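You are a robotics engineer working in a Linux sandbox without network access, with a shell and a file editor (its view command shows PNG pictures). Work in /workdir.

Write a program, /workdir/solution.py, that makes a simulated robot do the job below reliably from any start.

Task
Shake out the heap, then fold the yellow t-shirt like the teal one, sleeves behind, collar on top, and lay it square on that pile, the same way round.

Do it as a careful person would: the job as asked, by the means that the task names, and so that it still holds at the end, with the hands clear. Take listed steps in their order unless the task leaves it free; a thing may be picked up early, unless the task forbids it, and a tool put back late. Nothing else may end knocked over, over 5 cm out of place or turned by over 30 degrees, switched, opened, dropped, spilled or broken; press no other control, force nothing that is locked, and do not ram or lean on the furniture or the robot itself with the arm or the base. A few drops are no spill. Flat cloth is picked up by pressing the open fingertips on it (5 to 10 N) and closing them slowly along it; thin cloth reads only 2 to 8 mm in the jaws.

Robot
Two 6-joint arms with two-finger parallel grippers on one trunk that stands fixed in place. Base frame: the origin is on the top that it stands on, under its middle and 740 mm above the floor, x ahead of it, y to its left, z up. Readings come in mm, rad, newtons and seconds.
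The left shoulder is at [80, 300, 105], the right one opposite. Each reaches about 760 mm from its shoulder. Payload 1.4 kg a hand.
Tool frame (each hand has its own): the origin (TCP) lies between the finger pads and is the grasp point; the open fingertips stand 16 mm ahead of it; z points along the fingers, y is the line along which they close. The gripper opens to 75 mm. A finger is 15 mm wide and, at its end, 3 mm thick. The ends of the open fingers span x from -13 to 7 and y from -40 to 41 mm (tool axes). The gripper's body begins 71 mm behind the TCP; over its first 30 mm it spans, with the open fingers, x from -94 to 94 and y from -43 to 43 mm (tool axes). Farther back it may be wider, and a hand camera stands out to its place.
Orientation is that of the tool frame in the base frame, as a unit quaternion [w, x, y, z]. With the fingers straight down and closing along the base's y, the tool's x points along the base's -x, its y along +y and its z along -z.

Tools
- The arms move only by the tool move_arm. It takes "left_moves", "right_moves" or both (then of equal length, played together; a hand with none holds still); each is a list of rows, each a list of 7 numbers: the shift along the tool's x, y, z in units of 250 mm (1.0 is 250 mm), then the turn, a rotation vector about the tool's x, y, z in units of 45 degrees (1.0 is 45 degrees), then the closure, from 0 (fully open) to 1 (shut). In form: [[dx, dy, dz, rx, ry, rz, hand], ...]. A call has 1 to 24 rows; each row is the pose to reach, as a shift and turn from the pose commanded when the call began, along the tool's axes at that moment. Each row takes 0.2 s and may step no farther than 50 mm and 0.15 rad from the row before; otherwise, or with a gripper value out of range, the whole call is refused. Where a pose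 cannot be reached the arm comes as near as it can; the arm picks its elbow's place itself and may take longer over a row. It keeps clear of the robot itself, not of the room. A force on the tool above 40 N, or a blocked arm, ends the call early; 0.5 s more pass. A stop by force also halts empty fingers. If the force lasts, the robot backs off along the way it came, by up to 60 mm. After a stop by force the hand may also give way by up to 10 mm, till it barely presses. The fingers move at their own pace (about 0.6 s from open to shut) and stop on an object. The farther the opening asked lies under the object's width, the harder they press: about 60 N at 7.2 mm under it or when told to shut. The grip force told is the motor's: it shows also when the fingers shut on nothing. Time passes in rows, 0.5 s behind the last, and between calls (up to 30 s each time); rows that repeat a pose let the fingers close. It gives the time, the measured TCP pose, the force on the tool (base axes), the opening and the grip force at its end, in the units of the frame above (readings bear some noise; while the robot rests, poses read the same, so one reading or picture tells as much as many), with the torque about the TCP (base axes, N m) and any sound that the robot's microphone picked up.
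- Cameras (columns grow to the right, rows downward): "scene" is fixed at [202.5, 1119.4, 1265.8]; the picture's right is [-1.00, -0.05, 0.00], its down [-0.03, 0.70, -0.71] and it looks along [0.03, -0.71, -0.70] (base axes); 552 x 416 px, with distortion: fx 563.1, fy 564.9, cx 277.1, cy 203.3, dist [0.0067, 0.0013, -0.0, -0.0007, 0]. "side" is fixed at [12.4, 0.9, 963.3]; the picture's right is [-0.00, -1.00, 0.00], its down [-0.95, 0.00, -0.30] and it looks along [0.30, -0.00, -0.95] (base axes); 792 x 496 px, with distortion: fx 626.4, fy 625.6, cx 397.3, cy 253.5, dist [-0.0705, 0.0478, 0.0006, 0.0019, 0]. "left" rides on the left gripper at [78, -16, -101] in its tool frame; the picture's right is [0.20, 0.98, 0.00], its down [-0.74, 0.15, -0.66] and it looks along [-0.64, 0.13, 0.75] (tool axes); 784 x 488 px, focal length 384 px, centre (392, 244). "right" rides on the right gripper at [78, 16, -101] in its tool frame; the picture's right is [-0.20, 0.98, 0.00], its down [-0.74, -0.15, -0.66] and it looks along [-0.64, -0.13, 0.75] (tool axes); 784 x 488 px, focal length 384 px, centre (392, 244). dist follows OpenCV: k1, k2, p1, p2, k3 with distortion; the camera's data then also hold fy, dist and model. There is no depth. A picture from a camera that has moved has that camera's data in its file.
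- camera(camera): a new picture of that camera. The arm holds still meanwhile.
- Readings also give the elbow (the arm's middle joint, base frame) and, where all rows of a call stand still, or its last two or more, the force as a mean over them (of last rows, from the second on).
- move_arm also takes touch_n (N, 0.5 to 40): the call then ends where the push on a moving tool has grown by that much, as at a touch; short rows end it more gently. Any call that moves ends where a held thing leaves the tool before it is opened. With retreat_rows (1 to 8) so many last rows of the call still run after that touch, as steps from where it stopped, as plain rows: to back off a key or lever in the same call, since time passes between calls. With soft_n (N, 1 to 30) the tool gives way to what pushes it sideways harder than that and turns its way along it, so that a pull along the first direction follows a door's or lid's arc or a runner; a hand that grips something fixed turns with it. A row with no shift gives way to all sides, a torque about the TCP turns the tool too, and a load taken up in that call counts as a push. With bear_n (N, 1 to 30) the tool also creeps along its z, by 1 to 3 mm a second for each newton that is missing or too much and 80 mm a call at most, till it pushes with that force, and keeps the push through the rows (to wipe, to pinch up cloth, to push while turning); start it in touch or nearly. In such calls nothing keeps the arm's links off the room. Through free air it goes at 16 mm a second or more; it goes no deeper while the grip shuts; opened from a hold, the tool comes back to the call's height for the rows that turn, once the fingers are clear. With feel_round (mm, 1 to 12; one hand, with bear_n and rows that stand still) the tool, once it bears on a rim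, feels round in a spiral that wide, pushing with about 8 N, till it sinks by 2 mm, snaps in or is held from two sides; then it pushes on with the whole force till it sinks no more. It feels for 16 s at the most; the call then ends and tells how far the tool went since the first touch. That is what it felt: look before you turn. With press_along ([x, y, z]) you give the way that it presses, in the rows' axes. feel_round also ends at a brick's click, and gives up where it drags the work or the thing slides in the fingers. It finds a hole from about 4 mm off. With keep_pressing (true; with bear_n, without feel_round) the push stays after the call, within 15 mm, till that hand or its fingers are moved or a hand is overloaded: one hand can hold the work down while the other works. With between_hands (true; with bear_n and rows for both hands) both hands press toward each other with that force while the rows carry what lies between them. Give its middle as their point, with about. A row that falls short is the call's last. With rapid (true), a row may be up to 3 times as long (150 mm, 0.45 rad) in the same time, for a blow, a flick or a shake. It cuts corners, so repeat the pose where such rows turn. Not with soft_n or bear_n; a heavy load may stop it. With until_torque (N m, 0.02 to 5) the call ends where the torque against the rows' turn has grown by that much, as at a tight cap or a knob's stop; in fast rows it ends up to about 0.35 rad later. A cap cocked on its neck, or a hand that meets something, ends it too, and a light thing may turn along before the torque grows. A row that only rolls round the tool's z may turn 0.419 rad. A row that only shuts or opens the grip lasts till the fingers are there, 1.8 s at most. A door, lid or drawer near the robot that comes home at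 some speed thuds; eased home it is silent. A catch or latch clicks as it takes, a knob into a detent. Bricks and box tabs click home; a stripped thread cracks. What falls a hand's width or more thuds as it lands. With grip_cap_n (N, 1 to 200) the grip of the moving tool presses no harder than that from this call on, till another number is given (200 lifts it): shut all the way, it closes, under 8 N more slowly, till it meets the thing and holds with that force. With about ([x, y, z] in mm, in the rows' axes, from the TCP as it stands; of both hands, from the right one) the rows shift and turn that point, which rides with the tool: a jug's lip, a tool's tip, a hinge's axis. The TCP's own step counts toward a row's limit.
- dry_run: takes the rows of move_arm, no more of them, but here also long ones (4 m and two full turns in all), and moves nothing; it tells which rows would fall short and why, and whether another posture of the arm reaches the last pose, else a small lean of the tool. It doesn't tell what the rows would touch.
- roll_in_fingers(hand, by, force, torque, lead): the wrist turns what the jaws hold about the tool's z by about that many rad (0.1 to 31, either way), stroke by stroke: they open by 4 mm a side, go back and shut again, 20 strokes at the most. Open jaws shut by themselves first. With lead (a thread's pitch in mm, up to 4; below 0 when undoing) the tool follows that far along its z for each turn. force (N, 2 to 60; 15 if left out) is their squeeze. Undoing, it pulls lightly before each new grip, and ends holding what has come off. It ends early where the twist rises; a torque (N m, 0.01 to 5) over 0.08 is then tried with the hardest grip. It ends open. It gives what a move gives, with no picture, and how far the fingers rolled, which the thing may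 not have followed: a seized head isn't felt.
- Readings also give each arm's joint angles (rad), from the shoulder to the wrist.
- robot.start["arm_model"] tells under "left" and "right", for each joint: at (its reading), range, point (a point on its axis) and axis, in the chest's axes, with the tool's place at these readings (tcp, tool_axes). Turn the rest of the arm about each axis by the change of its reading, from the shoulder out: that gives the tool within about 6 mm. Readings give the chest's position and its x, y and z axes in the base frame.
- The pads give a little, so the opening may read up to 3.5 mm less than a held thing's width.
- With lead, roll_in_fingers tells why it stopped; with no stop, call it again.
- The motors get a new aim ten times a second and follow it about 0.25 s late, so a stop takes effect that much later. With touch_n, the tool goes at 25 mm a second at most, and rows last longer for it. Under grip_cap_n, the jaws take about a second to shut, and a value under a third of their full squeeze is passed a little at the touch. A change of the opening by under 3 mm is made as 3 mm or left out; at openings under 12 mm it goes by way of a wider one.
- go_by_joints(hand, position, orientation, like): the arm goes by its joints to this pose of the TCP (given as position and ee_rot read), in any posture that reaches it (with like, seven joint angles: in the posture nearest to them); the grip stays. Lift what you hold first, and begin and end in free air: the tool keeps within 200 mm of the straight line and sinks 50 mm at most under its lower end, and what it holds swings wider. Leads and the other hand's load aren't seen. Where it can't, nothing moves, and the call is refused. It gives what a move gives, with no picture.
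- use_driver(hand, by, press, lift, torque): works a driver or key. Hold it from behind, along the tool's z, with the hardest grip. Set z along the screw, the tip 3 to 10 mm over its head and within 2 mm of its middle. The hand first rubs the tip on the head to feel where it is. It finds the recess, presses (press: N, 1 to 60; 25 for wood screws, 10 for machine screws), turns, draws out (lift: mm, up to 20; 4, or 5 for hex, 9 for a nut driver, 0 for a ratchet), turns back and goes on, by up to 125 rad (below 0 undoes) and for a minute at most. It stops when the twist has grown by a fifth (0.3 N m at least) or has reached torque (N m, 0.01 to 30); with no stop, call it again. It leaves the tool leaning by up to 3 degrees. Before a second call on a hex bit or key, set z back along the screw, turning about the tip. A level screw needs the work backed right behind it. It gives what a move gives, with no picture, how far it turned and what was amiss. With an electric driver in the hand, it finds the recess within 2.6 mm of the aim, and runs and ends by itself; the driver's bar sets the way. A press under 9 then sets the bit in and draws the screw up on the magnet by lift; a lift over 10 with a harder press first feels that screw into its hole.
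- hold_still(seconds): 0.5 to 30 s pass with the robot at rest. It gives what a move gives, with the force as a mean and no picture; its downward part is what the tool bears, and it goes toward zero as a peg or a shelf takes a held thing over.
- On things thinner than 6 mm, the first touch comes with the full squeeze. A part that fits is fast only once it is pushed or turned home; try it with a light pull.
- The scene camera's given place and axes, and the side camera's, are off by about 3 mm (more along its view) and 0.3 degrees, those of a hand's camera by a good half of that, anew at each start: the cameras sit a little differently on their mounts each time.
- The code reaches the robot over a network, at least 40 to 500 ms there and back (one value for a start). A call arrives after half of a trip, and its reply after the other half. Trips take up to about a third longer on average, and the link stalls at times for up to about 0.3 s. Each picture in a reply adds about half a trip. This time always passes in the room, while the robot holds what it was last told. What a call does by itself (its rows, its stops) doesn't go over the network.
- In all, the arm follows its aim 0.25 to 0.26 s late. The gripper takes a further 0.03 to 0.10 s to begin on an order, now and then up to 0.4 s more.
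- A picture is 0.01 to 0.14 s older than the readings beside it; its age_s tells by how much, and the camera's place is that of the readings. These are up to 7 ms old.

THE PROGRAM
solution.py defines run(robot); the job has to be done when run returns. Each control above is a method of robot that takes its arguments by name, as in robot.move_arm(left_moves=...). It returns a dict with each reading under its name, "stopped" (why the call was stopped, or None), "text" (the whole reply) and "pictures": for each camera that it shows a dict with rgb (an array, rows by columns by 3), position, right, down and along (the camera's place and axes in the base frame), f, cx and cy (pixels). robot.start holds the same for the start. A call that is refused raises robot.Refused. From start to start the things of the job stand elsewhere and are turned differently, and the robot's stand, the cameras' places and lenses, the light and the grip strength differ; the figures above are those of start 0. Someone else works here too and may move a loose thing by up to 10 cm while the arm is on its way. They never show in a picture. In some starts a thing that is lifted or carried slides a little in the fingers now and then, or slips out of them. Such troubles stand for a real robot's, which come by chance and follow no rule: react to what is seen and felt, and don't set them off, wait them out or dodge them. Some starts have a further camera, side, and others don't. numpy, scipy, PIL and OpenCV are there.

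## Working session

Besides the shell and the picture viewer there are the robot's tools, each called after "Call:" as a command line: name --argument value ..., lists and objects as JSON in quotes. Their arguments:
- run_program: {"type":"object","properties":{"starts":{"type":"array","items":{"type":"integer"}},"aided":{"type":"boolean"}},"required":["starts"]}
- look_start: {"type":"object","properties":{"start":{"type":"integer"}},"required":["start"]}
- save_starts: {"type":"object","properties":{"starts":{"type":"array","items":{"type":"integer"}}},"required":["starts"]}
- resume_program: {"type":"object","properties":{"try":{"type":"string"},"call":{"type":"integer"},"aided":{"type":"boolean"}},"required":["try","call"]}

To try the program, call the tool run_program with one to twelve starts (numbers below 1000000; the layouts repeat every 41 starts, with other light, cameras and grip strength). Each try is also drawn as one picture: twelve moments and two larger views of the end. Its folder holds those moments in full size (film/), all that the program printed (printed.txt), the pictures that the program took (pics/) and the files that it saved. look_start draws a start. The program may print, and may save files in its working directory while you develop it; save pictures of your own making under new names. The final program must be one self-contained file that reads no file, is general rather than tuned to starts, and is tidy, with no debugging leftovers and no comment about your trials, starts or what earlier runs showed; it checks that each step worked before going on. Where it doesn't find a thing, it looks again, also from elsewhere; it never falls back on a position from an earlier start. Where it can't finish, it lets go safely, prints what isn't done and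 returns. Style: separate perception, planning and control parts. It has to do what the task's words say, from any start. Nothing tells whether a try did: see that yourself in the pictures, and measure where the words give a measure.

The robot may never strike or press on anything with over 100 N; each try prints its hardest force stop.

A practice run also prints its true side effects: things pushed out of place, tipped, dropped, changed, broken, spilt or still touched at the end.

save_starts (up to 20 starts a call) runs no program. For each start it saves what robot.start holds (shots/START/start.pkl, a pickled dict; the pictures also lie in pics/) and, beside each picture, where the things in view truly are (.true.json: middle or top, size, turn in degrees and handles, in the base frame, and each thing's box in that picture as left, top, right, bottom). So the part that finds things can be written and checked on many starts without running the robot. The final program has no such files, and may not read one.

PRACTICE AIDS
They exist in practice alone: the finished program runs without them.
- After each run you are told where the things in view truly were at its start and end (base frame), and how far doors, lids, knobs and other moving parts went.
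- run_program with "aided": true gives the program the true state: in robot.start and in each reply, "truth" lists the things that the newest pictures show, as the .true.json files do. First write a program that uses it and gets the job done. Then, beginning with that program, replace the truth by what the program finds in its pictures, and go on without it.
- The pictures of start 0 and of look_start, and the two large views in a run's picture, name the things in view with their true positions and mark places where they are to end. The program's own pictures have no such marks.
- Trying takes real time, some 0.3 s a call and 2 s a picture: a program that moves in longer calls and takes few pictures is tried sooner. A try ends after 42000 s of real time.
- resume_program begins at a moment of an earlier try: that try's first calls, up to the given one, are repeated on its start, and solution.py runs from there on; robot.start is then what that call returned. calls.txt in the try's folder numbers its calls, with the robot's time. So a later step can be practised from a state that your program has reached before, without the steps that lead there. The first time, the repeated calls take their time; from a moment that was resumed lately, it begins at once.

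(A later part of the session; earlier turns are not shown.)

```bash
cd /workdir && cat src/30_plans.py
```

```text
# ----------------------------------------------------------------------------------------------
# Planning: what the hands do with the cloth
# ----------------------------------------------------------------------------------------------

@dataclass
class Plan:
    """Pinch with jaws that open by `bite`, follow the path, and draw off by the shifts in `away`.

    While the jaws close, the hands move into the cloth by `draw`; half the bite keeps the inner finger still.
    """

    name: str
    grasps: dict
    path: list
    away: dict
    bite: float = 44.0
    draw: float = 0.0
    least_gap: float = 1.0
    hover: float = 120.0
    approach: list = field(default_factory=list)
    retreat: list = field(default_factory=list)


def arc(start, end, part, end_height, rise):
    """A point on the bow along which the fingertips fold an edge over."""
    angle, way = np.pi * part, np.subtract(end, start)
    height = 10.0 + part * (end_height - 10.0) + rise * np.linalg.norm(way) / 2 * np.sin(angle)
    return at_height(start + way * (1 - np.cos(angle)) / 2, height)


def on_table(pose):
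    """A grasp's pose has its TCP at the height of the surface."""
    return replace(pose, position=at_height(pose.position, 0.0))


class Spreading:
    """Plans that take the shirt from any state toward lying flat, face down, its collar away from the robot."""

    HEM_PLACE = np.array([138.0, -8.0])

    def __init__(self, arms):
        self.arms = arms

    def drag(self, cloth, corner):
        """Lift the shirt by one corner so that it drops open, and draw it out toward the left."""
        inward = cloth.inward(corner)
        point = corner + 15.0 * inward
        hand = "right" if point[1] < 40 else "left"
        start, end = {"right": ((450.0, -340.0), (320.0, 120.0)), "left": ((330.0, -250.0), (320.0, 120.0))}[hand]
        arm, turn = self.arms[hand], wrap(-2 * heading(left_of(inward))) / 2
        grasp = arm.grasp(point, inward, [(end, turn)])
        if grasp is None:
            return None

        def at(place, height, part):
            place = at_height(place, height)
            return Waypoint({hand: arm.stance(place, grasp.yaw + part * (grasp.ideal_yaw + turn - grasp.yaw))})

        along = np.subtract(end, start)
        path = [at((point + start) / 2, 250, 0), at(start, 490, 0.2), at(start + 0.12 * along, 380, 0.3),
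                at(start + 0.7 * along, 90, 0.8), at(end, 28, 1)]
        return Plan("drag", {hand: grasp}, path, {hand: 28.0 * unit(along)}, bite=38.0)

    def take_off(self, cloth, pile):
        """Lift the shirt off the pile, high enough to trail nowhere, and put it down on the free side of the table."""
        arm = self.arms["left"]
        depth = Map.read(ndimage.distance_transform_edt(cloth.mask), cloth.points) * Map.CELL
        beyond = pile.distances(cloth.points)
        merit = np.minimum(depth, 40.0) - 100.0 * (np.abs(beyond) < 35.0) - 0.05 * np.linalg.norm(cloth.points - cloth.points.mean(0), axis=1)
        best = np.argmax(merit)
        point = cloth.points[best]
        grasp = arm.grasp(point, direction(arm.bearing(point) + np.pi / 2), floor=PILE_HEIGHT * (beyond[best] < 0))
        if grasp is None:
            return None
        places = [at_height(point, 150.0), (390.0, 200.0, 420.0), (350.0, -150.0, 400.0), (330.0, -170.0, 70.0)]
        path = [Waypoint({"left": arm.stance(place, arm.bearing(place))}) for place in places]
        return Plan("take off", {"left": grasp}, path, {"left": (0.0, 0.0)}, bite=50.0)

    def by_ends(self, cloth, ends):
        """Shake the shirt by two ends, such as the sleeves."""
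        left, right = sorted(ends, key=lambda point: -point[1])
        width = min(np.linalg.norm(left - right) - 38.0, 435.0)
        inward = {"left": cloth.inward(left), "right": cloth.inward(right)}
        return self._hang("ends", {"left": left, "right": right}, inward, width, 350.0, (192.0, -38.0), shake=True)

    def by_hem(self, cloth, placing):
        """Hang the shirt by the corners of its hem."""
        corners, inward = {}, {}
        for hand, side in zip(HANDS, sorted((1, -1), key=lambda side: -side * placing.across[1])):
            inward[hand] = unit(placing.up - side * placing.across)
            corners[hand] = cloth.outermost(placing.at(Cut.HEM_CORNER, side), -inward[hand], 30.0)
        return self._hang("hem", corners, inward, 296.0, Cut.LENGTH, self.HEM_PLACE + [24.0, 0.0], shake=False)

    def _hang(self, name, corners, inward, width, length, end, shake):
        """Lift the shirt taut between the hands, take it out over the table's edge and draw it back to `end`."""
        points = {hand: corners[hand] + 14.0 * inward[hand] for hand in HANDS}
        between = points["left"] - points["right"]
        if unit(between)[1] < 0.4:
            return None
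        turns_over = (inward["left"] + inward["right"]) @ left_of(between) > 0
        grasps, yaws = {}, {}
        for hand, side in SIDE.items():
            slant = wrap(2 * (heading(inward[hand]) + np.pi / 2 - heading(between))) / 2
            line, y = heading(between) + slant, end[1] + side * width / 2
            turns = np.pi / 2 - line + np.array([0.0, -slant if turns_over else slant])
            later = [((450.0, y), turns[0]), ((end[0], y), turns[1])]
            grasps[hand] = self.arms[hand].grasp(points[hand], inward[hand], later)
            if grasps[hand] is None:
                return None
            yaws[hand] = grasps[hand].ideal_yaw + turns

        def at(x, z, part=0.0, apart=width, level=False, **pace):
            poses = {}
            for hand, side in SIDE.items():
                arm, place = self.arms[hand], np.array([x, end[1] + side * apart / 2, z])
                poses[hand] = arm.stance(place, np.dot((1 - part, part), yaws[hand]), least_lean=88.0 * level)
            return Waypoint(poses, **pace)

        top, first_x = length + 35.0, np.clip((points["left"][0] + points["right"][0]) / 2 - 80.0, 300.0, 400.0)
        path = [at(first_x, 260, apart=min(width, np.linalg.norm(between)) - 10), at(420, top, level=True)]
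        if shake:
            path += [at(420 + x, top + z, level=True, rows=1, rapid=True)
                     for x, z in ((50, -60), (-50, 20), (50, -60), (-50, 20), (0, 0))]
        beyond = TABLE_END + 45.0
        path += [at(beyond, top - 30), at(beyond, 170), at(480, 80, 0.3), at(300, 45, 0.7), at(end[0], 26, 1)]
        away = {hand: (0.0, side * 24.0) if shake else (-20.0, side * 16.0) for hand, side in SIDE.items()}
        return Plan(name, grasps, path, away, bite=42.0)


class Folding:
    """Plans that fold the flat shirt, which lies face down with its collar away from the robot."""

    FOLD_LINE, HALF_TILT, HEM_SHORT = 91.0, deg(6), 84.0
    FETCH_PLACE = np.array([185.0, -50.0])

    def __init__(self, arms):
        self.arms = arms

    def _mirrored(self, placing, side, point, slack):
        """Where a point of the cloth comes to lie when that side is folded in."""
        outward = side * placing.across
        return point - (2 * ((point - placing.origin) @ outward - self.FOLD_LINE) - slack) * outward

    def side(self, cloth, placing, side):
        """Two plans that fold one side in, or none.

        The other side's arm reaches over to the hem's corner and lifts it out of the way of this side's arm,
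        which takes the sleeve. Then both turn the edge over together.
        """
        own, other = HANDS[::side]
        corner, corner_at = self._corner(other, cloth, placing, side)
        sleeve, sleeve_at = self._sleeve(own, cloth, placing, side)
        if sleeve is None:
            return None
        away = -30.0 * side * placing.across
        waiting = Pose(np.array([200.0, -side * 50.0, 130.0]), tool_axes(side * deg(20), deg(15), side * deg(70)), 0.5)
        beside = self.arms[own].stance(at_height(sleeve.pose.position[:2] - 3 * away, 130.0), 0.0, 0.5)
        path = [Waypoint({other: corner_at(max(part, 0.3)), own: sleeve_at(part)}) for part in np.linspace(0.1, 1, 10)]
        return (Plan("corner", {other: corner}, [Waypoint({other: corner_at(part)}) for part in (0.15, 0.3)], {}, 40.0, 20.0,
                     hover=70.0, approach=[Waypoint({other: waiting}, swing=True)]),
                Plan("sleeve", {own: sleeve}, path, {own: away, other: away}, 46.0, 23.0, hover=70.0,
                     approach=[Waypoint({own: beside}, swing=True)], retreat=[Waypoint({other: waiting, own: beside})]))

    def _corner(self, hand, cloth, placing, side):
        """The grasp across the side seam at the hem, and the poses of its fold, in which the hand tips over."""
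        outward = side * placing.across
        corner = cloth.outermost(placing.at(Cut.HEM_CORNER, side), outward - placing.up, 30.0)
        start = cloth.edge(corner + 22.0 * placing.up, -outward) - 26.0 * outward
        end = self._mirrored(placing, side, start, 14.0)

        def leaning(tips, lean):
            return Pose.of_tips(tips, tool_axes(heading(placing.up), deg(lean), heading(outward)))

        def at(part):
            return leaning(arc(start, end, part, 19.0, 0.8), np.interp(part, (0.0, 0.3, 1.0), (0.0, 26.0, 40.0)))

        pose = self.arms[hand].first_reached(leaning(at_height(start + 20.0 * outward, 8.0), lean) for lean in range(-8, 12))
        return Grasp(on_table(pose), -outward), at

    def _sleeve(self, hand, cloth, placing, side):
        """The grasp at the sleeve's top edge, and the poses of its fold, in which the hand turns with that edge."""
        arm, inward, turn = self.arms[hand], direction(heading(placing.up) - side * deg(125)), side * deg(65)
        start = self._sleeve_edge(cloth, placing, side) + 36.0 * inward
        end = self._mirrored(placing, side, start, 16.0)
        grasp = arm.grasp(start - 23.0 * inward, inward, [(end, turn)], deg(8))
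        return grasp, lambda part: arm.stance(arc(start, end, part, 18.0, 0.8) + [0, 0, TIP_AHEAD], grasp.yaw + part * turn)

    @staticmethod
    def _sleeve_edge(cloth, placing, side):
        """A point of the top edge, as far out as the sleeve lies spread."""
        shoulder, cuff = placing.at(Cut.SHOULDER, side), placing.at(Cut.CUFF_TOP, side)
        along = unit(cuff - shoulder)
        inward = side * left_of(along)
        reach = next((d for d in (75.0, 60.0, 45.0, 30.0) if cloth.covers(shoulder + (d + 8) * along + 14 * inward)[0]), 0)
        return cloth.edge(shoulder + reach * along, inward)

    def half(self, cloth, strip):
        """Fold the hem up to the shoulders, holding it taut by both ends."""
        starts, plan = edge_plan("half", self.arms, cloth, strip, 34.0, self.HALF_TILT, 1.0)
        span = (starts["left"] - starts["right"]) @ strip.across + 8.0

        def at(hand, part):
            end = strip.at(Cut.LENGTH - strip.length / 2 - self.HEM_SHORT, SIDE[hand] * span / 2)
            place = arc(starts[hand], end, part, 28.0, 0.7)
            place[:2] += strip.across * ((end - place[:2]) @ strip.across) * min(4 * part, 1.0)
            return self.arms[hand].abreast(SIDE[hand], place, strip.up, self.HALF_TILT)

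        path = [Waypoint({hand: at(hand, part) for hand in HANDS}) for part in np.linspace(0.0, 1.0, 15)[1:]]
        return replace(plan, path=path, away={hand: 34.0 * strip.up for hand in HANDS},
                       retreat=[apart(self.arms, strip, strip.length / 2 - 80.0)])

    def fetch(self, packet):
        """Draw the folded shirt by its closed end off the table's edge and out of the pile's way."""
        arm, bite, tab = self.arms["right"], 46.0, 30.0
        start = packet.at(tab - packet.length / 2)
        grasp = arm.grasp(start - bite / 2 * packet.up, packet.up, tilt=deg(12))
        if grasp is None:
            return None
        end, yaw = self.FETCH_PLACE + tab * AHEAD, grasp.ideal_yaw - heading(packet.up)
        path = [Waypoint({"right": arm.stance(at_height(place, height), yaw)}, step=30.0)
                for place, height in ((end + 80.0 * AHEAD, 32.0), (end, 26.0))]
        return Plan("fetch", {"right": grasp}, path, {"right": -30.0 * AHEAD}, bite, bite / 2, least_gap=2.0, hover=80.0)


def apart(arms, box, along):
    """Both hands abreast and well apart, above a place on a box's middle line."""
    return Waypoint({hand: arms[hand].abreast(side, at_height(box.at(along, side * 115.0), 115.0), box.up, grip=0.5)
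                     for hand, side in SIDE.items()}, swing=True)


def edge_plan(name, arms, cloth, box, tab, tilt, least_gap):
    """The beginning of a plan that takes a box's near edge by both ends; gives also the points that are held."""
    bite, starts, grasps = tab + 13.0, {}, {}
    for hand, side in SIDE.items():
        near = cloth.edge(box.at(-box.length / 2, side * (box.width / 2 - 30.0)), box.up)
        rim = cloth.edge(near + 24.0 * box.up + side * 30.0 * box.across, -side * box.across)
        starts[hand] = rim + (tab - 24.0) * box.up - side * 18.0 * box.across
        pose = arms[hand].abreast(side, at_height(starts[hand] - bite / 2 * box.up, 0.0), box.up, tilt)
        grasps[hand] = Grasp(on_table(pose), box.up)
    return starts, Plan(name, grasps, [], {}, bite, bite / 2, least_gap, 80.0, [apart(arms, box, 60.0 - box.length / 2)])


class Stacking:
    """The plan that lifts the folded shirt by its closed end and lays it on the pile, turned face up."""

    TAB, TILT, DRAG = 34.0, deg(11), 14.0

    def __init__(self, arms):
        self.arms = arms

    def lay(self, cloth, packet, pile):
        """The collar comes down just short of the pile and is drawn onto it, so that all lies taut."""
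        starts, plan = edge_plan("lay", self.arms, cloth, packet, self.TAB, self.TILT, 2.0)
        across = {hand: (starts[hand] - packet.middle) @ packet.across + side * 3.0 for hand, side in SIDE.items()}
        length, forward = packet.length - self.TAB, -pile.up
        first, foot = packet.at(self.TAB - packet.length / 2), pile.at(packet.length / 2)

        def held(middle, up, height, tilt=self.TILT, gap=0.0, **pace):
            return Waypoint({hand: self.arms[hand].abreast(side, at_height(middle + across[hand] * left_of(up), height),
                                                           up, tilt, grip_for(gap)) for hand, side in SIDE.items()}, **pace)

        clear = PILE_HEIGHT + length + 24.0
        path = [held(first + 15.0 * packet.up, packet.up, 60.0, step=30.0),
                held(first + 60.0 * packet.up, packet.up, 0.8 * length, step=30.0),
                held(first + 70.0 * packet.up, packet.up, clear, step=30.0),
                held(foot - self.DRAG * forward, forward, clear, step=30.0), held(foot - self.DRAG * forward, forward, clear, rows=3)]
        for along, height in ((0.0, 0.95), (0.2, 0.8), (0.6, 0.45), (0.85, 0.2), (1.0, 0.11)):
            path.append(held(foot + along * length * forward, forward, PILE_HEIGHT + height * length, step=20.0))
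        stroke = [held(foot + (length + along) * forward, forward, PILE_HEIGHT + height, gap=gap, rows=rows)
                  for along, height, gap, rows in ((5, 20, 20, 2), (14, 22, 28, 1), (56, 20, 28, 4), (60, 90, 28, 3))]
        return replace(plan, path=path, retreat=stroke)


class Shifting:
    """Strokes of the left hand's open fingertips that bring the pile within both hands' reach, and back again.

    Each gives its waypoints and the place where the pile should then be, or None if there is no such stroke.
    """

    WIDEST_SLANT, TIGHTEST_BEND, GYRATION = deg(28), 140.0, 80.0
    LAG, YIELD = 12.0, 0.7

    def __init__(self, arms):
        self.arm = arms["left"]

    @staticmethod
    def working_place(pile):
        """The nearest place where both hands can lay a shirt on the pile."""
        return replace(pile, middle=np.array([372.0, 176.0]), up=-AHEAD)

    def draw(self, pile, goal):
        """Press on the middle of the pile and take it along, in short steps so that its shirts stay together.

        The pile turns only while it slides, so a short way begins backward. The soft arm trails its command,
        so the stroke goes a little too far and comes back before the hand lifts.
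        """
        way, turn = goal.middle - pile.middle, np.clip(wrap(heading(goal.up) - heading(pile.up)) / self.YIELD, -0.8, 0.8)
        length = np.linalg.norm(way)
        back = max(120.0 * abs(turn) - length / 2, 0.0)

        def at(distance, part, height=None, **pace):
            place = pile.middle + distance * unit(way)
            height = -2.0 * self.arm.pressing_depth(place) if height is None else height
            yaw = self.arm.bearing((pile.middle + goal.middle) / 2) + (part - 0.5) * turn
            return Waypoint({"left": Pose(at_height(place, PILE_HEIGHT + TIP_AHEAD + height), tool_axes(yaw))}, **pace)

        lag = self.LAG * (1 + 1.5 * max(unit(way) @ direction(self.arm.bearing(goal.middle)), 0.0))
        stops = [*np.arange(0.0, -back, -20.0), *np.arange(-back, length + lag, 20.0), length + lag, length]
        stroke = [at(0, 0, 80, swing=True), at(0, 0, 14), at(0, 0, rows=3)]
        for stop, part in zip(stops, np.linspace(0.0, 1.0, len(stops))):
            stroke += [at(stop, part), at(stop, part, rows=3)]
        return stroke + [at(length, 1, 10, rows=3), at(length, 1, 80, rows=2)], goal

    def push(self, pile, goal):
        """Push low against the bottom shirt, from the right or from ahead, so that what lies on top isn't touched.

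        The pile goes much as a cart does. A long way is gone straight, and the turn is left for its last stretch.
        """
        way = goal.middle - pile.middle
        straight = wrap(heading(left_of(way)) - heading(goal.up))
        end_heading = heading(goal.up) + np.clip(straight, -deg(8), deg(8))
        if np.linalg.norm(way) < 135:
            return self._arc(pile, way, end_heading)
        way -= 85.0 * unit(unit(way) + direction(end_heading - np.pi / 2))
        return self._arc(pile, unit(way) * min(np.linalg.norm(way), 120.0), heading(left_of(way)))

    def _arc(self, pile, way, end_heading):
        most = np.linalg.norm(way) / self.TIGHTEST_BEND
        turn = np.clip(wrap(end_heading - heading(pile.up)), -most, most)
        inward, depth, room = max((-pile.across, pile.width / 2, 44.0), (pile.up, pile.length / 2, 34.0),
                                  key=lambda face: face[0] @ direction(heading(way) - turn / 2))
        slant = wrap(heading(way) - heading(inward) - turn / 2) / self.YIELD
        slant, depth = np.clip(slant, -self.WIDEST_SLANT, self.WIDEST_SLANT), depth - 0.7 * self.LAG
        length = way @ direction(heading(inward) + self.YIELD * slant + turn / 2)
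        if length < 12:
            return None
        aside = np.clip(-(self.GYRATION ** 2 * turn / length + depth * np.sin(slant)) / np.cos(slant), -room, room)
        places, touches = [pile], [(pile.middle - (depth + 40.0) * inward + aside * left_of(inward), inward)]
        for part in np.linspace(0.0, 1.0, 2 + int(length / 30.0)):
            facing = direction(heading(inward) + part * turn)
            middle = pile.middle + part * length * direction(heading(inward) + slant + part * turn / 2)
            places.append(replace(pile, middle=middle, up=direction(heading(pile.up) + part * turn)))
            touches.append((middle - depth * facing + aside * left_of(facing), facing))
        poses = max((list(takewhile(self.arm.reaches, (self._pushing(*touch, backward) for touch in touches)))
                     for backward in (True, False)), key=len)
        if len(poses) < 3:
            return None
        off = poses[-1].moved(at_height(-28.0 * touches[len(poses) - 1][1], 4.0))
        way = [Waypoint({"left": poses[0].moved([0, 0, 115])}, swing=True)]
        way += [Waypoint({"left": pose}, step=22.0) for pose in poses + [poses[-1], off]]
        return way + [Waypoint({"left": off.moved([0, 0, 115])})], places[len(poses) - 1]

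    @staticmethod
    def _pushing(touch, facing, backward, lean=deg(32)):
        """The pose whose fingertips touch there side by side; the hand may push with either of its sides."""
        axes = tool_axes(heading(-facing if backward else facing), lean, heading(facing))
        ahead = TIP_AHEAD * np.sin(lean) + 8.0 * np.cos(lean)
        return Pose(at_height(touch - ahead * facing, 10.0 + fingertip_drop(axes, FULL_GAP)), axes)
```

```bash
cd /workdir && cat src/40_control.py src/50_job.py
```

```text
# ----------------------------------------------------------------------------------------------
# Control: moves
# ----------------------------------------------------------------------------------------------

class Line:
    """A move of the TCP, straight or swinging round the arm's foot; the tool turns as the joints would take it."""

    def __init__(self, arm, start, goal, swing=False):
        self.arm, self.start, self.swing = arm, start, swing
        self.first, reached, _ = arm.nearest(start)
        self.last, self.goal, _ = arm.nearest(goal)
        self.offset = turn_between(reached.axes, start.axes)
        self.length = np.linalg.norm(self.goal.position - start.position)
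        self.turn = np.linalg.norm(turn_between(start.axes, self.goal.axes))

    def at(self, part):
        if part >= 1:
            return self.goal
        ends, weights = (self.start.position, self.goal.position), (1 - part, part)
        position = np.dot(weights, ends)
        if self.swing:
            distance = np.dot(weights, [self.arm.distance(end) for end in ends])
            position[:2] = self.arm.foot + distance * direction(np.dot(weights, [self.arm.bearing(end) for end in ends]))
        joints = np.dot(weights, (self.first, self.last))
        wanted = Pose(position, self.arm.forward(joints)[1], np.dot(weights, (self.start.grip, self.goal.grip)))
        pose = self.arm.nearest(wanted, joints)[1]
        return replace(pose, axes=turned(pose.axes, (1 - part) * self.offset))


class Body:
    """Both arms: keeps the commanded poses and turns paths in the base frame into rows."""

    ROWS_A_CALL = 24

    def __init__(self, robot):
        self.robot = robot
        self.reading = robot.start
        chest = np.array(robot.start["chest position"])
        self.arms = {hand: Arm(robot.start["arm_model"][hand], chest) for hand in HANDS}
        self.pose, self.exact = {}, {}
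        for hand in HANDS:
            self._take_measured_pose(hand)

    def gap(self, hand):
        return self.reading[hand + "_finger_gap"]

    def position(self, hand):
        return np.array(self.reading[hand + "_position"], float)

    def squeezes(self, hand):
        return self.reading[hand + "_finger_force"] > 8

    def holds(self, hand):
        return self.pose[hand].grip == SHUT and self.gap(hand) > 0.6

    def picture(self, camera):
        return self.robot.camera(camera=camera)["pictures"][camera]

    def _take_measured_pose(self, hand):
        w, x, y, z = self.reading[hand + "_ee_rot"]
        grip = SHUT if self.squeezes(hand) else grip_for(self.gap(hand))
        self.pose[hand] = Pose(self.position(hand), Rotation.from_quat([x, y, z, w]).as_matrix(), grip)
        self.exact[hand] = False

    def jump(self, hand, pose):
        """Go through free air by the joints; this also makes the commanded pose known exactly."""
        joints, pose, _ = self.arms[hand].nearest(pose)
        x, y, z, w = Rotation.from_matrix(pose.axes).as_quat()
        self.reading = self.robot.go_by_joints(
            hand=hand, position=pose.position.tolist(), orientation=[w, x, y, z],
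            like=np.insert(joints, 2, 0.0).tolist())
        if self.reading["stopped"]:
            self._take_measured_pose(hand)
        else:
            self.pose[hand], self.exact[hand] = replace(pose, grip=self.pose[hand].grip), True

    def move(self, waypoints):
        """Go through the waypoints. Returns False if the move ended early."""
        for rapid, group in groupby(waypoints, key=lambda waypoint: waypoint.rapid):
            rows = self._rows(list(group), rapid)
            while rows:
                count = self._rows_in_call(rows)
                if not self._play(rows[:count], rapid):
                    return False
                rows = rows[count:]
        return True

    def _rows(self, waypoints, rapid):
        hands = [hand for hand in HANDS if any(hand in waypoint.poses for waypoint in waypoints)]
        longest, widest = (148.0, 0.42) if rapid else (49.0, 0.14)
        rows, now = [], dict(self.pose)
        for waypoint in waypoints:
            lines = {h: Line(self.arms[h], now[h], waypoint.poses.get(h, now[h]), waypoint.swing) for h in hands}
            length = max(line.length for line in lines.values())
            count = int(np.ceil(max(waypoint.rows or length / waypoint.step, length / longest,
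                                    max(line.turn for line in lines.values()) / widest, 1)))
            while True:
                part = [{h: line.at((k + 1) / count) for h, line in lines.items()} for k in range(count)]
                excess = max(max(np.linalg.norm(turn_between(a[h].axes, b[h].axes)) / widest,
                                 np.linalg.norm(a[h].position - b[h].position) / longest)
                             for a, b in zip([now] + part, part) for h in hands)
                if excess <= 1:
                    break
                if count > 100:
                    raise GiveUp("an arm finds no smooth way to its next place")
                count = max(count + 1, int(count * min(excess, 2.0)))
            rows += part
            now.update(part[-1])
        return rows

    def _rows_in_call(self, rows):
        """A call takes a limited number of rows, and well under half a turn in all."""
        for count, row in enumerate(rows[:self.ROWS_A_CALL]):
            if any(np.linalg.norm(turn_between(self.pose[h].axes, pose.axes)) > 2.0 for h, pose in row.items()):
                return count
        return self.ROWS_A_CALL

    def _moves(self, rows):
        moves = {}
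        for hand in rows[0]:
            start = self.pose[hand]
            moves[hand + "_moves"] = [
                np.r_[start.axes.T @ (row[hand].position - start.position) / 250.0,
                      start.axes.T @ turn_between(start.axes, row[hand].axes) / (np.pi / 4),
                      np.clip(row[hand].grip, OPEN, SHUT)].tolist() for row in rows]
        return moves

    def _play(self, rows, rapid):
        self.reading = self.robot.move_arm(**self._moves(rows), **({"rapid": True} if rapid else {}))
        if self.reading["stopped"] or "out of reach" in self.reading["text"]:
            for hand in rows[0]:
                self._take_measured_pose(hand)
            return False
        self.pose.update(rows[-1])
        return all(np.linalg.norm(self.position(hand) - pose.position) < 50 for hand, pose in rows[-1].items())


# ----------------------------------------------------------------------------------------------
# Control: handling cloth
# ----------------------------------------------------------------------------------------------

class Hands:
    """Carries out plans: goes there, pinches, follows the path and lets go."""

    def __init__(self, body):
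        self.body = body

    def _resting(self, hand):
        pose = Pose(np.array([190.0, SIDE[hand] * 540.0, 230.0]), tool_axes(SIDE[hand] * deg(62), deg(30)))
        return replace(pose, grip=self.body.pose[hand].grip)

    def park(self):
        """Take both arms out of the view onto the middle of the table."""
        poses = {hand: self._resting(hand) for hand in HANDS}
        self.body.move([Waypoint(poses, swing=True)])
        for hand in HANDS:
            if not self.body.exact[hand]:
                self.body.jump(hand, poses[hand])

    def uncover_pile(self):
        """Swing the left arm over the middle of the table, out of the view onto the pile."""
        pose = Pose(np.array([215.0, -110.0, 200.0]), tool_axes(deg(-69), deg(35)), self.body.pose["left"].grip)
        self.body.move([Waypoint({"left": pose, "right": self._resting("right")}, swing=True)])

    def survey(self, hand, places):
        """Pictures of a hand's own camera from above these places."""
        arm, pictures = self.body.arms[hand], []
        for place in places:
            pose = arm.stance(at_height(place, 165.0), arm.bearing(place), OPEN)
            self.body.move([Waypoint({hand: pose}, swing=True), Waypoint({hand: pose}, rows=2)])
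            pictures.append(self.body.picture(hand))
        return pictures

    def hover(self, plan):
        """Bring the open hands above their grasps."""
        grip = grip_for(plan.bite)
        way = [replace(w, poses={h: replace(pose, grip=grip) for h, pose in w.poses.items()}) for w in plan.approach]
        above = {h: replace(grasp.pose.moved([0, 0, plan.hover]), grip=grip) for h, grasp in plan.grasps.items()}
        return self.body.move(way + [Waypoint(above, swing=not way)])

    def pinch(self, plan):
        """Pinch the cloth; a hand that gets too little of it tries again, harder and farther in."""
        empty = list(plan.grasps)
        for attempt in range(3):
            if not self.body.move(self._pinch_way(plan, empty, attempt)):
                return False
            empty = [hand for hand in plan.grasps if self.body.gap(hand) < plan.least_gap]
            if not empty:
                return True
        return False

    def _pinch_way(self, plan, hands, attempt):
        """Press the open fingertips on the cloth, close them slowly and lift a little."""
        def at(height, closed, drawn, rows=1):
            gap, poses = plan.bite * (1 - closed), {}
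            for hand in hands:
                pose, inward = plan.grasps[hand].pose, plan.grasps[hand].inward
                depth = self.body.arms[hand].pressing_depth(pose.position) + 4.0 * attempt
                shift = at_height((7.0 * attempt + drawn * plan.draw) * inward, fingertip_drop(pose.axes, gap) - depth)
                poses[hand] = replace(pose.moved(shift + [0, 0, height]), grip=grip_for(gap))
            return Waypoint(poses, rows=rows)

        return [at(36, 0, 0, 3), at(0, 0, 0, 5), at(-2, 0, 0.15), at(0, 0.3, 0.45),
                at(-2, 0.6, 0.8), at(0, 1, 1), at(0, 1, 1), at(3, 1, 1), at(7, 1, 1), at(25, 1, 1)]

    def follow(self, path):
        """Go along a path; tells whether its hands still hold the cloth at the end."""
        return self.body.move(path) and all(self.body.holds(hand) for hand in path[-1].poses)

    def put_back(self, grasps):
        """Take what is still held back to where it lay, and let go."""
        held = {h: replace(grasp.pose.moved([0, 0, 40]), grip=SHUT) for h, grasp in grasps.items() if self.body.holds(h)}
        self.rise([hand for hand in grasps if hand not in held])
        if held:
            self.body.move([Waypoint(held)])
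            self.let_go({hand: -24.0 * grasps[hand].inward for hand in held})

    def let_go(self, away):
        """Open a little and draw the fingers off the cloth, each hand by its shift; then open and rise."""
        def at(part, height, rows, extra=0.0):
            return Waypoint({h: replace(start[h].moved(at_height(part * np.asarray(shift), height)),
                                        grip=grip_for(gaps[h] + extra)) for h, shift in away.items()}, rows=rows)

        start, gaps = dict(self.body.pose), {h: self.body.gap(h) + 13.0 for h in away}
        if not self.body.move([at(0.1, 0, 1), at(0.2, 0, 1), at(1, 4, 3), at(1, 30, 1, 8), at(1, 75, 1, 16)]):
            self.rise(away)

    def rise(self, hands):
        """Open and go straight up."""
        for height in (4.0, 70.0) if hands else ():
            self.body.move([Waypoint({h: replace(self.body.pose[h].moved([0, 0, height]), grip=grip_for(45.0))
                                      for h in hands}, rows=3)])


# ----------------------------------------------------------------------------------------------
# The job
# ----------------------------------------------------------------------------------------------

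class Job:
    """Looks, chooses the next plan, has it carried out and checks what came of it."""

    ATTEMPTS, SPREADING_STEPS, STROKES = 4, 16, 9
    TEAL_HEIGHT, LAID_HEIGHT = PILE_HEIGHT - 6.0, PILE_HEIGHT + 16.0

    def __init__(self, robot):
        self.body = Body(robot)
        self.hands = Hands(self.body)
        self.spreading, self.folding = Spreading(self.body.arms), Folding(self.body.arms)
        self.stacking, self.shifting = Stacking(self.body.arms), Shifting(self.body.arms)
        self.cameras = [camera for camera in ("side", "scene") if camera in robot.start["pictures"]]
        self.pile = self.home = None
        self.left_to_do = "the yellow t-shirt is not shaken out"

    def do(self):
        for attempt in range(self.ATTEMPTS):
            if self.home is not None:
                self.clear_pile()
            packet = self.fold(*self.spread())
            if packet is not None and self.stack(packet):
                self.left_to_do = "the pile is not back in its place"
                if not self.return_pile():
                    raise GiveUp("it can't be pushed there")
                return
        raise GiveUp("the attempts are used up")

    def wind_up(self):
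        """Let go of everything and leave the pile where it belongs."""
        self.hands.rise(HANDS)
        if self.home is not None:
            self.return_pile()
        self.hands.park()

    # Looking

    def look(self, height=4.0):
        """The yellow shirt on the table."""
        self.hands.park()
        for camera in self.cameras * 2:
            cloth = Cloth([self.body.picture(camera)], is_yellow, height)
            if cloth.found:
                return cloth
        raise GiveUp("the yellow t-shirt is nowhere in view")

    def look_left(self, colour, height):
        """The left arm hides some of the pile's side wherever it is, so two pictures are put together."""
        self.hands.uncover_pile()
        first = self.body.picture(self.cameras[0])
        self.hands.park()
        return Cloth([first, self.body.picture(self.cameras[0])], colour, height)

    def search_pile(self):
        """Roughly where the pile is, as the left hand's camera shows it."""
        pictures = self.hands.survey("left", [(340.0, 400.0), (280.0, 520.0), (200.0, 440.0)])
        teal = Cloth(pictures, is_teal, self.TEAL_HEIGHT)
        if not teal.found:
            raise GiveUp("the pile is nowhere in view")
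        return Box(teal.points.mean(0), -AHEAD, Cut.FOLDED_LENGTH, Cut.FOLDED_WIDTH)

    # Carrying out a plan

    def perform(self, cloth, *plans):
        """Carry out plans that hold the cloth together, unless it has been moved; tells whether all went well."""
        grasps = {}
        for plan in plans:
            if plan is None:
                return False
            grasps.update(plan.grasps)
            if not (self.hands.hover(plan) and not cloth.has_moved(self.body.picture(self.cameras[0]))
                    and self.hands.pinch(plan) and self.hands.follow(plan.path)):
                self.hands.put_back(grasps)
                return False
        if plan.away:
            self.hands.let_go(plan.away)
        return self.body.move(plan.retreat)

    # Shaking out

    def spread(self):
        """Shake the shirt out till it lies ready for folding; gives the cloth and where its pattern lies."""
        self.left_to_do, history = "the yellow t-shirt is not shaken out", []
        for _ in range(self.SPREADING_STEPS):
            cloth = self.look()
            placing = cloth.matcher.fit(Cut.BODY)
            if self.lies_ready(cloth, placing):
                return cloth, placing
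            plan = next((plan for plan in self.spreading_plans(cloth, placing, history) if plan is not None), None)
            if plan is None:
                raise GiveUp("the shirt lies out of reach")
            self.perform(cloth, plan)
            history.append(plan.name)
        raise GiveUp("the shirt doesn't come to lie flat")

    @staticmethod
    def lies_ready(cloth, placing):
        offset = placing.origin - Spreading.HEM_PLACE
        return (placing.score > 0.8 and not cloth.shows_print() and abs(heading(placing.up)) < deg(10)
                and -20 < offset[0] < 25 and abs(offset[1]) < 28)

    def spreading_plans(self, cloth, body, history):
        """The plans that may bring the shirt on, the most promising first."""
        hem, top = cloth.matcher.fit(Cut.HEM), cloth.matcher.fit(Cut.TOP)
        known = body if body.score > 0.8 else top if top.score > 0.72 else None
        sleeves = []
        if known is not None:
            for side in (-1, 1) if cloth.shows_print() else (1, -1):
                outward = unit(known.at(Cut.CUFF_TOP, side) - known.at((380.0, 0.0)))
                sleeves.append(cloth.outermost(known.at((320.0, 235.0), side), outward))
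            if sleeves[0][1] < sleeves[1][1] - 100:
                yield self.spreading.drag(cloth, sleeves[0])
        if hem.score > 0.85 and cloth.shows_hem(hem) and history[-3:].count("hem") < 3:
            yield self.spreading.by_hem(cloth, hem)
        if history[-3:].count("ends") < 3:
            ends = sleeves or cloth.ends()
            if np.linalg.norm(ends[0] - ends[1]) > 370:
                yield self.spreading.by_ends(cloth, ends)
        corners = cloth.corners()
        for corner in np.roll(corners, -(history[-1:] == ["drag"]), axis=0):
            yield self.spreading.drag(cloth, corner)

    # Folding

    def fold(self, cloth, placing):
        """Fold both sides in and the hem up; gives the folded shirt's box, or None if it isn't neat."""
        self.left_to_do = "the yellow t-shirt is not folded"
        for side in (1, -1):
            if not self.perform(cloth, *self.folding.side(cloth, placing, side) or [None]):
                return None
            cloth = self.look()
            placing = cloth.matcher.refine(placing, Cut.BODY.where(lambda u, v: (v < 70) & (side * v < 70)))
        strip = cloth.box(placing.up)
        if not strip.measures(410.0, 192.0, 40.0) or not self.perform(cloth, self.folding.half(cloth, strip)):
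            return None
        cloth = self.look(12.0)
        packet = cloth.box(strip.up)
        if not packet.measures(210.0, 192.0, 40.0) or not self.perform(cloth, self.folding.fetch(packet)):
            return None
        packet = self.look(12.0).box(AHEAD)
        return packet if packet.measures(232.0, 192.0, 35.0) else None

    # Stacking

    def stack(self, packet):
        """Draw the pile within reach and lay the folded shirt on it; tells whether it lies there neatly."""
        self.left_to_do = "the yellow t-shirt is folded but not on the pile"
        self.fetch_pile()
        cloth = self.look(12.0)
        self.perform(cloth, self.stacking.lay(cloth, cloth.box(packet.up), self.pile))
        self.left_to_do = "the yellow t-shirt doesn't lie neatly on the pile"
        laid = self.look_left(is_yellow, self.LAID_HEIGHT)
        return laid.found and laid.shows_print() and max(laid.strays_from(self.pile)) < 24

    def fetch_pile(self):
        """Draw the pile to where both hands reach it, and note where it stood."""
        self.pile = self.home = self.look_left(is_teal, self.TEAL_HEIGHT).folded_box()
        if self.home is None:
            self.home = self.search_pile()
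            stroke, self.pile = self.shifting.draw(self.home, self.shifting.working_place(self.home))
            self.body.move(stroke)
            seen = self.look_left(is_teal, self.TEAL_HEIGHT).folded_box()
            if seen is None:
                raise GiveUp("the pile can't be made out")
            self.pile, self.home = seen, replace(seen, middle=seen.middle + self.home.middle - self.pile.middle)
        self.shift_pile(self.shifting.draw, self.shifting.working_place(self.home), is_teal, self.TEAL_HEIGHT)

    def shift_pile(self, stroke, goal, colour, height, angle=10.0):
        """Stroke the pile toward the goal for as long as it follows, looking each time where it has got to."""
        for _ in range(self.STROKES):
            before = self.pile
            planned = None if before.is_near(goal, 20.0, deg(angle)) else stroke(before, goal)
            if planned is None:
                return
            way, expected = planned
            if not self.body.move(way):
                self.hands.rise(["left"])
            self.pile = self.look_left(colour, height).folded_box(unit(before.up + expected.up)) or expected
            if self.pile.is_near(before, 4.0, deg(2)):
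                return

    def return_pile(self):
        """Push the pile back to where it stood; tells whether it is there."""
        self.shift_pile(self.shifting.push, self.home, is_yellow, self.LAID_HEIGHT, 18.0)
        return self.pile.is_near(self.home, 42.0, deg(25))

    def clear_pile(self):
        """Take a badly laid shirt off the pile, and put the pile back to make room."""
        for _ in range(3):
            cloth = self.look_left(is_yellow, PILE_HEIGHT)
            if not cloth.found or self.pile.distances(cloth.points).min() > 0:
                break
            self.perform(cloth, self.spreading.take_off(cloth, self.pile))
        self.pile = self.look_left(is_teal, self.TEAL_HEIGHT).folded_box(self.pile.up) or self.pile
        self.shift_pile(self.shifting.draw, self.home, is_teal, self.TEAL_HEIGHT)
        self.home = None


def run(robot):
    job = Job(robot)
    try:
        job.do()
        print("The yellow t-shirt lies folded on the pile.")
    except (GiveUp, robot.Refused) as reason:
        print(f"Not done: {job.left_to_do} ({reason}).")
        with suppress(GiveUp, robot.Refused):
            job.wind_up()
```

```bash
cd /workdir && cat src/10_vision.py src/15_shirt.py
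```

```text
# ----------------------------------------------------------------------------------------------
# Perception: cameras and colours
# ----------------------------------------------------------------------------------------------

def project(picture, points):
    """Pixels of points in the base frame; those behind the camera land far outside."""
    offset = np.asarray(points, float) - picture["position"]
    depth = offset @ picture["along"]
    x, y = (offset @ picture[axis] / np.maximum(depth, 1.0) for axis in ("right", "down"))
    hidden = (depth <= 1.0) | (x * x + y * y > 2.0)
    if picture.get("dist") is not None:
        k1, k2, p1, p2, k3 = picture["dist"]
        r2 = x * x + y * y
        gain = 1 + r2 * (k1 + r2 * (k2 + r2 * k3))
        x, y = (x * gain + 2 * p1 * x * y + p2 * (r2 + 2 * x * x),
                y * gain + 2 * p2 * x * y + p1 * (r2 + 2 * y * y))
    pixels = np.stack([picture["f"] * x + picture["cx"], picture.get("fy", picture["f"]) * y + picture["cy"]], -1)
    pixels[hidden] = -1e4
    return pixels


class Map:
    """A grid over the table as seen from above: rows run along -x and columns along -y."""

    FAR, NEAR, LEFT, RIGHT, CELL = 600.0, 0.0, 760.0, -520.0, 1.5
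    SHAPE = (int((FAR - NEAR) / CELL), int((LEFT - RIGHT) / CELL))

    @classmethod
    def points(cls, cells):
        """Base x, y of (row, column) pairs."""
        return np.array([cls.FAR, cls.LEFT]) - cls.CELL * np.asarray(cells, float)

    @classmethod
    def cells(cls, points):
        return (np.array([cls.FAR, cls.LEFT]) - np.asarray(points, float)[..., :2]) / cls.CELL

    @classmethod
    def read(cls, layer, points):
        """The values of a layer of the map at these points."""
        cells = np.moveaxis(cls.cells(np.atleast_2d(points)), -1, 0)
        return ndimage.map_coordinates(layer.astype(np.float32), cells, order=1)

    @classmethod
    def grid(cls):
        return cls.points(np.moveaxis(np.indices(cls.SHAPE), 0, -1))

    @classmethod
    def draw(cls, picture, height):
        """The picture laid on the level plane at this height, and which cells it covers."""
        pixels = project(picture, np.dstack([cls.grid(), np.full(cls.SHAPE, height)])).astype(np.float32)
        rgb = cv2.remap(picture["rgb"], pixels[..., 0], pixels[..., 1], cv2.INTER_CUBIC)
        rows, columns = picture["rgb"].shape[:2]
        return rgb, np.all((pixels >= 1) & (pixels <= [columns - 2, rows - 2]), axis=-1)


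def chroma(rgb):
    """Log ratios red/green and green/blue, which hardly change with light and shade."""
    log = np.log(cv2.GaussianBlur(rgb.astype(np.float32), (0, 0), 0.8) + 4.0)
    return log[..., 0] - log[..., 1], log[..., 1] - log[..., 2]


def is_yellow(rgb):
    """The yellow shirt, with its blue print."""
    red, yellow = chroma(rgb)
    return (yellow - 0.6 * red > 0.46) & (red > -0.15) | ndimage.binary_dilation(is_blue(rgb), iterations=2)


def is_teal(rgb):
    red, yellow = chroma(rgb)
    return (red < -0.25) & (np.abs(yellow) < 0.35)


def is_blue(rgb):
    return chroma(rgb)[1] < -0.3


def dark_lines(rgb):
    """How strongly each cell lies on a thin dark line, such as a seam."""
    log = np.log(rgb[..., :2].astype(np.float32).sum(-1) + 4.0)
    rr, rc, cc = (ndimage.gaussian_filter(log, 1.0, order=order) for order in ((2, 0), (1, 1), (0, 2)))
    return (rr + cc) / 2 + np.hypot((rr - cc) / 2, rc)


def largest_part(mask):
    labels, count = ndimage.label(mask)
    if count == 0:
        return mask
    return labels == 1 + np.argmax(np.bincount(labels.ravel())[1:])


# ----------------------------------------------------------------------------------------------
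# Perception: outlines and the shirt's pattern
# ----------------------------------------------------------------------------------------------

@dataclass
class Outline:
    """Evenly spaced points of a rim, with their outward normals."""

    points: np.ndarray
    normals: np.ndarray

    @classmethod
    def of_polygon(cls, polygon, spacing=4.0):
        polygon = np.asarray(polygon, float)
        if cv2.contourArea(polygon.astype(np.float32), True) < 0:
            polygon = polygon[::-1]
        closed = np.vstack([polygon, polygon[:1]])
        way = np.r_[0, np.cumsum(np.linalg.norm(np.diff(closed, axis=0), axis=1))]
        points = np.stack([np.interp(np.arange(0, way[-1], spacing), way, closed[:, k]) for k in range(2)], -1)
        along = np.roll(points, -2, 0) - np.roll(points, 2, 0)
        return cls(points, along[:, ::-1] * [1, -1] / np.maximum(np.linalg.norm(along, axis=1, keepdims=True), 1e-6))

    @classmethod
    def of_half(cls, half):
        """The outline that is made of this half and its mirror image."""
        return cls.of_polygon(np.vstack([half, np.array(half)[::-1] * [1, -1]]))

    @classmethod
    def of_mask(cls, mask):
        contours = cv2.findContours(mask.astype(np.uint8), cv2.RETR_EXTERNAL, cv2.CHAIN_APPROX_NONE)[0]
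        cells = max(contours, key=len)[:, 0, ::-1].astype(float)
        return cls.of_polygon(Map.points(ndimage.gaussian_filter1d(cells, 1.5, axis=0, mode="wrap")))

    def where(self, test):
        """The part whose two coordinates pass the test."""
        chosen = test(*self.points.T)
        return Outline(self.points[chosen], self.normals[chosen])


class Cut:
    """The shirt's pattern: u runs toward the collar and v to the left, from the hem's middle (folded: its own)."""

    HALF_WIDTH, LENGTH, HEM_SEAM = 160.0, 436.0, 15.0
    FOLDED_LENGTH, FOLDED_WIDTH = 229.0, 189.0
    HEM_CORNER, ARMPIT, SHOULDER = (0.0, HALF_WIDTH), (257.0, HALF_WIDTH), (401.0, 134.0)
    CUFF_LOW, CUFF_TOP = (247.0, 199.0), (331.0, 248.0)
    NECK = [(429.0, 60.0), (LENGTH, 52.0), (426.0, 37.0)]
    WHOLE = Outline.of_half([HEM_CORNER, ARMPIT, CUFF_LOW, CUFF_TOP, (368.0, 198.0), SHOULDER, *NECK])
    HEM = WHOLE.where(lambda u, v: u < 130)
    TOP = WHOLE.where(lambda u, v: u > 240)
    BODY = WHOLE.where(lambda u, v: (u < 235) | (np.abs(v) < 140))
    FOLDED = Outline.of_half([(-109, 40), (-106, 72), (-96, 84), (86, 89), (100, 63), (110, 50), (101, 24)])


@dataclass
class Placing:
    """Where the pattern lies: a point (u, v) of it is at origin + axes @ (u, v)."""

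    origin: np.ndarray
    axes: np.ndarray
    score: float = 0.0

    def at(self, point, side=1):
        return self.origin + (np.asarray(point, float) * [1, side]) @ self.axes.T

    @property
    def up(self):
        return unit(self.axes[:, 0])

    @property
    def across(self):
        return left_of(self.up)


class Matcher:
    """Fits parts of the pattern to a rim."""

    NORMAL_WEIGHT = 14.0

    def __init__(self, rim):
        self.rim = rim
        self.tree = cKDTree(np.c_[rim.points, self.NORMAL_WEIGHT * rim.normals])

    def fit(self, part, stiffness=3.0, up=None):
        """The best place for the part, its collar pointing about along `up` if that is given."""
        angles = deg(np.arange(0, 360, 6)) if up is None else heading(up) + deg(np.arange(-24, 25, 6))
        fits = [self.refine(guess, part, stiffness) for guess in self._guesses(part, angles)]
        return max(fits, key=lambda placing: placing.score, default=Placing(np.zeros(2), np.eye(2)))

    def _guesses(self, part, angles, cell=12.0, count=8):
        """Pairs of rim points that face the same way vote for where the pattern lies."""
        points, normals = part.points[::2], part.normals[::2]
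        middle, found = points.mean(0), []
        for angle in angles:
            turn = np.array([direction(angle), left_of(direction(angle))]).T
            ours, theirs = np.nonzero(normals @ turn.T @ self.rim.normals.T > 0.94)
            if len(ours) == 0:
                continue
            cells = np.round((self.rim.points[theirs] - (points[ours] - middle) @ turn.T) / cell).astype(int)
            low = cells.min(0)
            votes = np.zeros(np.ptp(cells, axis=0) + 1)
            np.add.at(votes, tuple((cells - low).T), 1)
            votes = ndimage.gaussian_filter(votes, 0.7, mode="constant")
            best = np.unravel_index(np.argmax(votes), votes.shape)
            found.append(Placing((best + low) * cell - turn @ middle, turn, votes[best]))
        return sorted(found, key=lambda placing: -placing.score)[:count]

    def misses(self, placing, part):
        """For each point of the part: how far off the rim is, and which point of it is nearest."""
        return self.tree.query(np.c_[placing.at(part.points), self.NORMAL_WEIGHT * part.normals @ placing.axes.T])

    def refine(self, placing, part, stiffness=3.0):
        """Slide, turn and slightly shear the pattern till the part lies on the rim."""
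        middle = part.points.mean(0)
        spread = (part.points - middle) / 100.0
        values = np.r_[placing.at(middle), 100.0 * placing.axes.ravel()]
        rigid = np.vstack([0.3 * np.eye(6), stiffness * np.array([[0, 0, 1, 0, 0, -1], [0, 0, 0, 1, 1, 0]]) / 2 ** 0.5])
        for reach in (20, 20, 14, 14, 10, 10, 7, 7):
            misses, nearest = self.misses(placing, part)
            normals, targets = self.rim.normals[nearest], self.rim.points[nearest]
            weights = 1 / (1 + (misses / reach) ** 4)
            terms = np.c_[normals, normals[:, :1] * spread, normals[:, 1:] * spread] * weights[:, None]
            cos, sin = unit([values[2] + values[5], values[4] - values[3]])
            scale = stiffness * np.array([0, 0, cos, -sin, sin, cos]) / 2 ** 0.5
            values = np.linalg.lstsq(
                np.vstack([terms, rigid, scale]),
                np.r_[np.sum(normals * targets, 1) * weights, 0.3 * values, 0, 0, 100.0 * stiffness * 2 ** 0.5],
                rcond=None)[0]
            axes = values[2:].reshape(2, 2) / 100.0
            placing = Placing(values[:2] - axes @ middle, axes)
        return replace(placing, score=float(np.mean(self.misses(placing, part)[0] < 9.0)))


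@dataclass
class Box:
    """The rectangle of a folded shirt; `up` points to its collar."""

    middle: np.ndarray
    up: np.ndarray
    length: float
    width: float
    overhang: float = 0.0

    @property
    def across(self):
        return left_of(self.up)

    def at(self, along, across=0.0):
        return self.middle + along * self.up + across * self.across

    def distances(self, points):
        """How far the points lie outside the rectangle; negative within it."""
        local = np.abs((points - self.middle) @ np.array([self.up, self.across]).T)
        return (local - [self.length / 2, self.width / 2]).max(-1)

    def measures(self, length, width, tolerance):
        """Whether it has about this size, with nothing sticking far out."""
        return max(abs(self.length - length), abs(self.width - width), self.overhang) < tolerance

    def is_near(self, other, distance, angle):
        return np.linalg.norm(self.middle - other.middle) < distance and self.up @ other.up > np.cos(angle)

    def offsets(self, other):
        """How far the middles of this box's four edges lie from the other's, across those edges."""
        shift = self.middle - other.middle
        return np.array([shift @ axis + sign * (ours - theirs) / 2 for sign in (1, -1) for axis, ours, theirs in
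                         ((other.up, self.length, other.length), (other.across, self.width, other.width))])


# ----------------------------------------------------------------------------------------------
# Perception: the cloth on the table
# ----------------------------------------------------------------------------------------------

class Cloth:
    """A shirt of one colour as one or more pictures show it, taken to lie at one height."""

    LEAST_AREA = 4000.0

    def __init__(self, pictures, colour, height):
        self.colour, self.height = colour, height
        views = [Map.draw(picture, height) for picture in pictures]
        self.rgb = views[-1][0]
        self.seen = np.any([seen for _, seen in views], axis=0)
        coloured = np.any([colour(rgb) & seen for rgb, seen in views], axis=0)
        self.mask = ndimage.binary_fill_holes(largest_part(ndimage.binary_opening(coloured, iterations=2)))
        self.points = Map.points(np.argwhere(self.mask))
        self.area = len(self.points) * Map.CELL ** 2

    @property
    def found(self):
        return self.area > self.LEAST_AREA

    @cached_property
    def rim(self):
        """The outline, without the stretches where the pictures end."""
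        inside = ndimage.binary_erosion(self.seen, iterations=4, border_value=1)
        return Outline.of_mask(self.mask).where(lambda x, y: Map.read(inside, np.c_[x, y]) > 0.5)

    @cached_property
    def matcher(self):
        return Matcher(self.rim)

    def has_moved(self, picture):
        """Whether a later picture shows this cloth where it was not; hidden parts don't count."""
        rgb, seen = Map.draw(picture, self.height)
        away = ndimage.distance_transform_edt(~self.mask) * Map.CELL
        fresh = self.colour(rgb) & seen & (away > 10) & (away < 110) & (Map.grid()[..., 0] < TABLE_END)
        return ndimage.binary_opening(fresh, iterations=2).sum() * Map.CELL ** 2 > 600

    def covers(self, points):
        return Map.read(self.mask, points) > 0.5

    def shows_print(self):
        return (is_blue(self.rgb) & self.mask).sum() * Map.CELL ** 2 > 700

    def shows_hem(self, placing):
        """Whether the hem's seam runs along the pattern's hem; a folded edge has none."""
        v, u = np.meshgrid(np.linspace(-125, 125, 50), np.arange(Cut.HEM_SEAM - 8, Cut.HEM_SEAM + 20, 1.0))
        lines = dark_lines(self.rgb)
        near, plain = (Map.read(lines, placing.at(np.dstack([u + shift, v]))).reshape(len(u), 10, 5).mean(2).max(0)
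                       for shift in (0, 50))
        return np.mean(near > 1.8 * np.median(plain)) > 0.75

    def inward(self, point, radius=35.0):
        """The way into the cloth from a point of its rim."""
        distances = np.linalg.norm(self.points - point, axis=1)
        return unit(self.points[distances < distances.min() + radius].mean(0) - point)

    def edge(self, near, inward):
        """Where a line through a place near the rim enters the cloth."""
        probe = near + np.arange(-40.0, 60.0)[:, None] * inward
        return probe[np.argmax(self.covers(probe))]

    def outermost(self, near, outward, radius=50.0):
        """Of the rim's points near a place, the one that lies farthest out."""
        distances = np.linalg.norm(self.rim.points - near, axis=1)
        points = self.rim.points[distances < distances.min() + radius]
        return points[np.argmax(points @ outward)]

    def corners(self):
        """The rim's corners, the sharpest first."""
        fill = Map.read(ndimage.gaussian_filter(self.mask.astype(np.float32), 22.0 / Map.CELL), self.rim.points)
        corners = []
        for point in self.rim.points[np.argsort(fill)][:len(fill) // 2]:
            if all(np.linalg.norm(point - other) > 70 for other in corners):
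                corners.append(point)
        return corners

    def ends(self):
        """The two points that lie farthest apart."""
        gaps = np.linalg.norm(self.rim.points[:, None] - self.rim.points, axis=-1)
        return self.rim.points[list(np.unravel_index(np.argmax(gaps), gaps.shape))]

    def box(self, up):
        """The rectangle round the cloth whose length runs about along `up`."""
        for reach in (0.5, 0.3):
            angles = wrap(4 * (np.arctan2(*self.rim.normals.T[::-1]) - heading(up))) / 4
            up = direction(heading(up) + np.median(angles[np.abs(angles) < reach]))
        edges, overhangs = [], []
        for outward, share in ((up, 95), (-up, 70), (left_of(up), 70), (-left_of(up), 70)):
            reaches = self.rim.points @ outward
            facing = (self.rim.normals @ outward > 0.7) & (reaches > np.median(self.points @ outward))
            edges.append(np.percentile(reaches[facing], share) if facing.any() else reaches.max())
            overhangs.append(reaches.max() - edges[-1])
        middle = (up * (edges[0] - edges[1]) + left_of(up) * (edges[2] - edges[3])) / 2
        return Box(middle, up, edges[0] + edges[1], edges[2] + edges[3], max(overhangs))

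    def folded_box(self, up=None):
        """The rectangle of a folded shirt, its collar found by the neck's notch; None if too little of one shows."""
        def in_view(placing):
            return Map.read(self.seen, placing.at(Cut.FOLDED.points)) > 0.5

        def closeness(placing):
            return np.mean(np.exp(-(self.matcher.misses(placing, Cut.FOLDED)[0][in_view(placing)] / 5.0) ** 2))

        if not self.found:
            return None
        ups = [direction(angle) for angle in deg(np.arange(0, 360, 45))] if up is None else [up]
        fits = [self.matcher.fit(Cut.FOLDED, 12.0, up) for up in ups]
        fits = [fit for fit in fits if in_view(fit).mean() > 0.4 and fit.score > 0.4 * in_view(fit).mean()]
        best = max(fits, key=closeness, default=None)
        return best and Box(best.origin, best.up, Cut.FOLDED_LENGTH, Cut.FOLDED_WIDTH)

    def strays_from(self, pile):
        """How far the rim gets from the outline of a folded shirt that lies there: outward, and inward."""
        local = (self.rim.points - pile.middle) @ np.array([pile.up, pile.across]).T
        outline = Cut.FOLDED.points.astype(np.float32)
        inside = [cv2.pointPolygonTest(outline, (float(u), float(v)), True) for u, v in local]
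        return pile.distances(self.rim.points).max(), max(inside)
```

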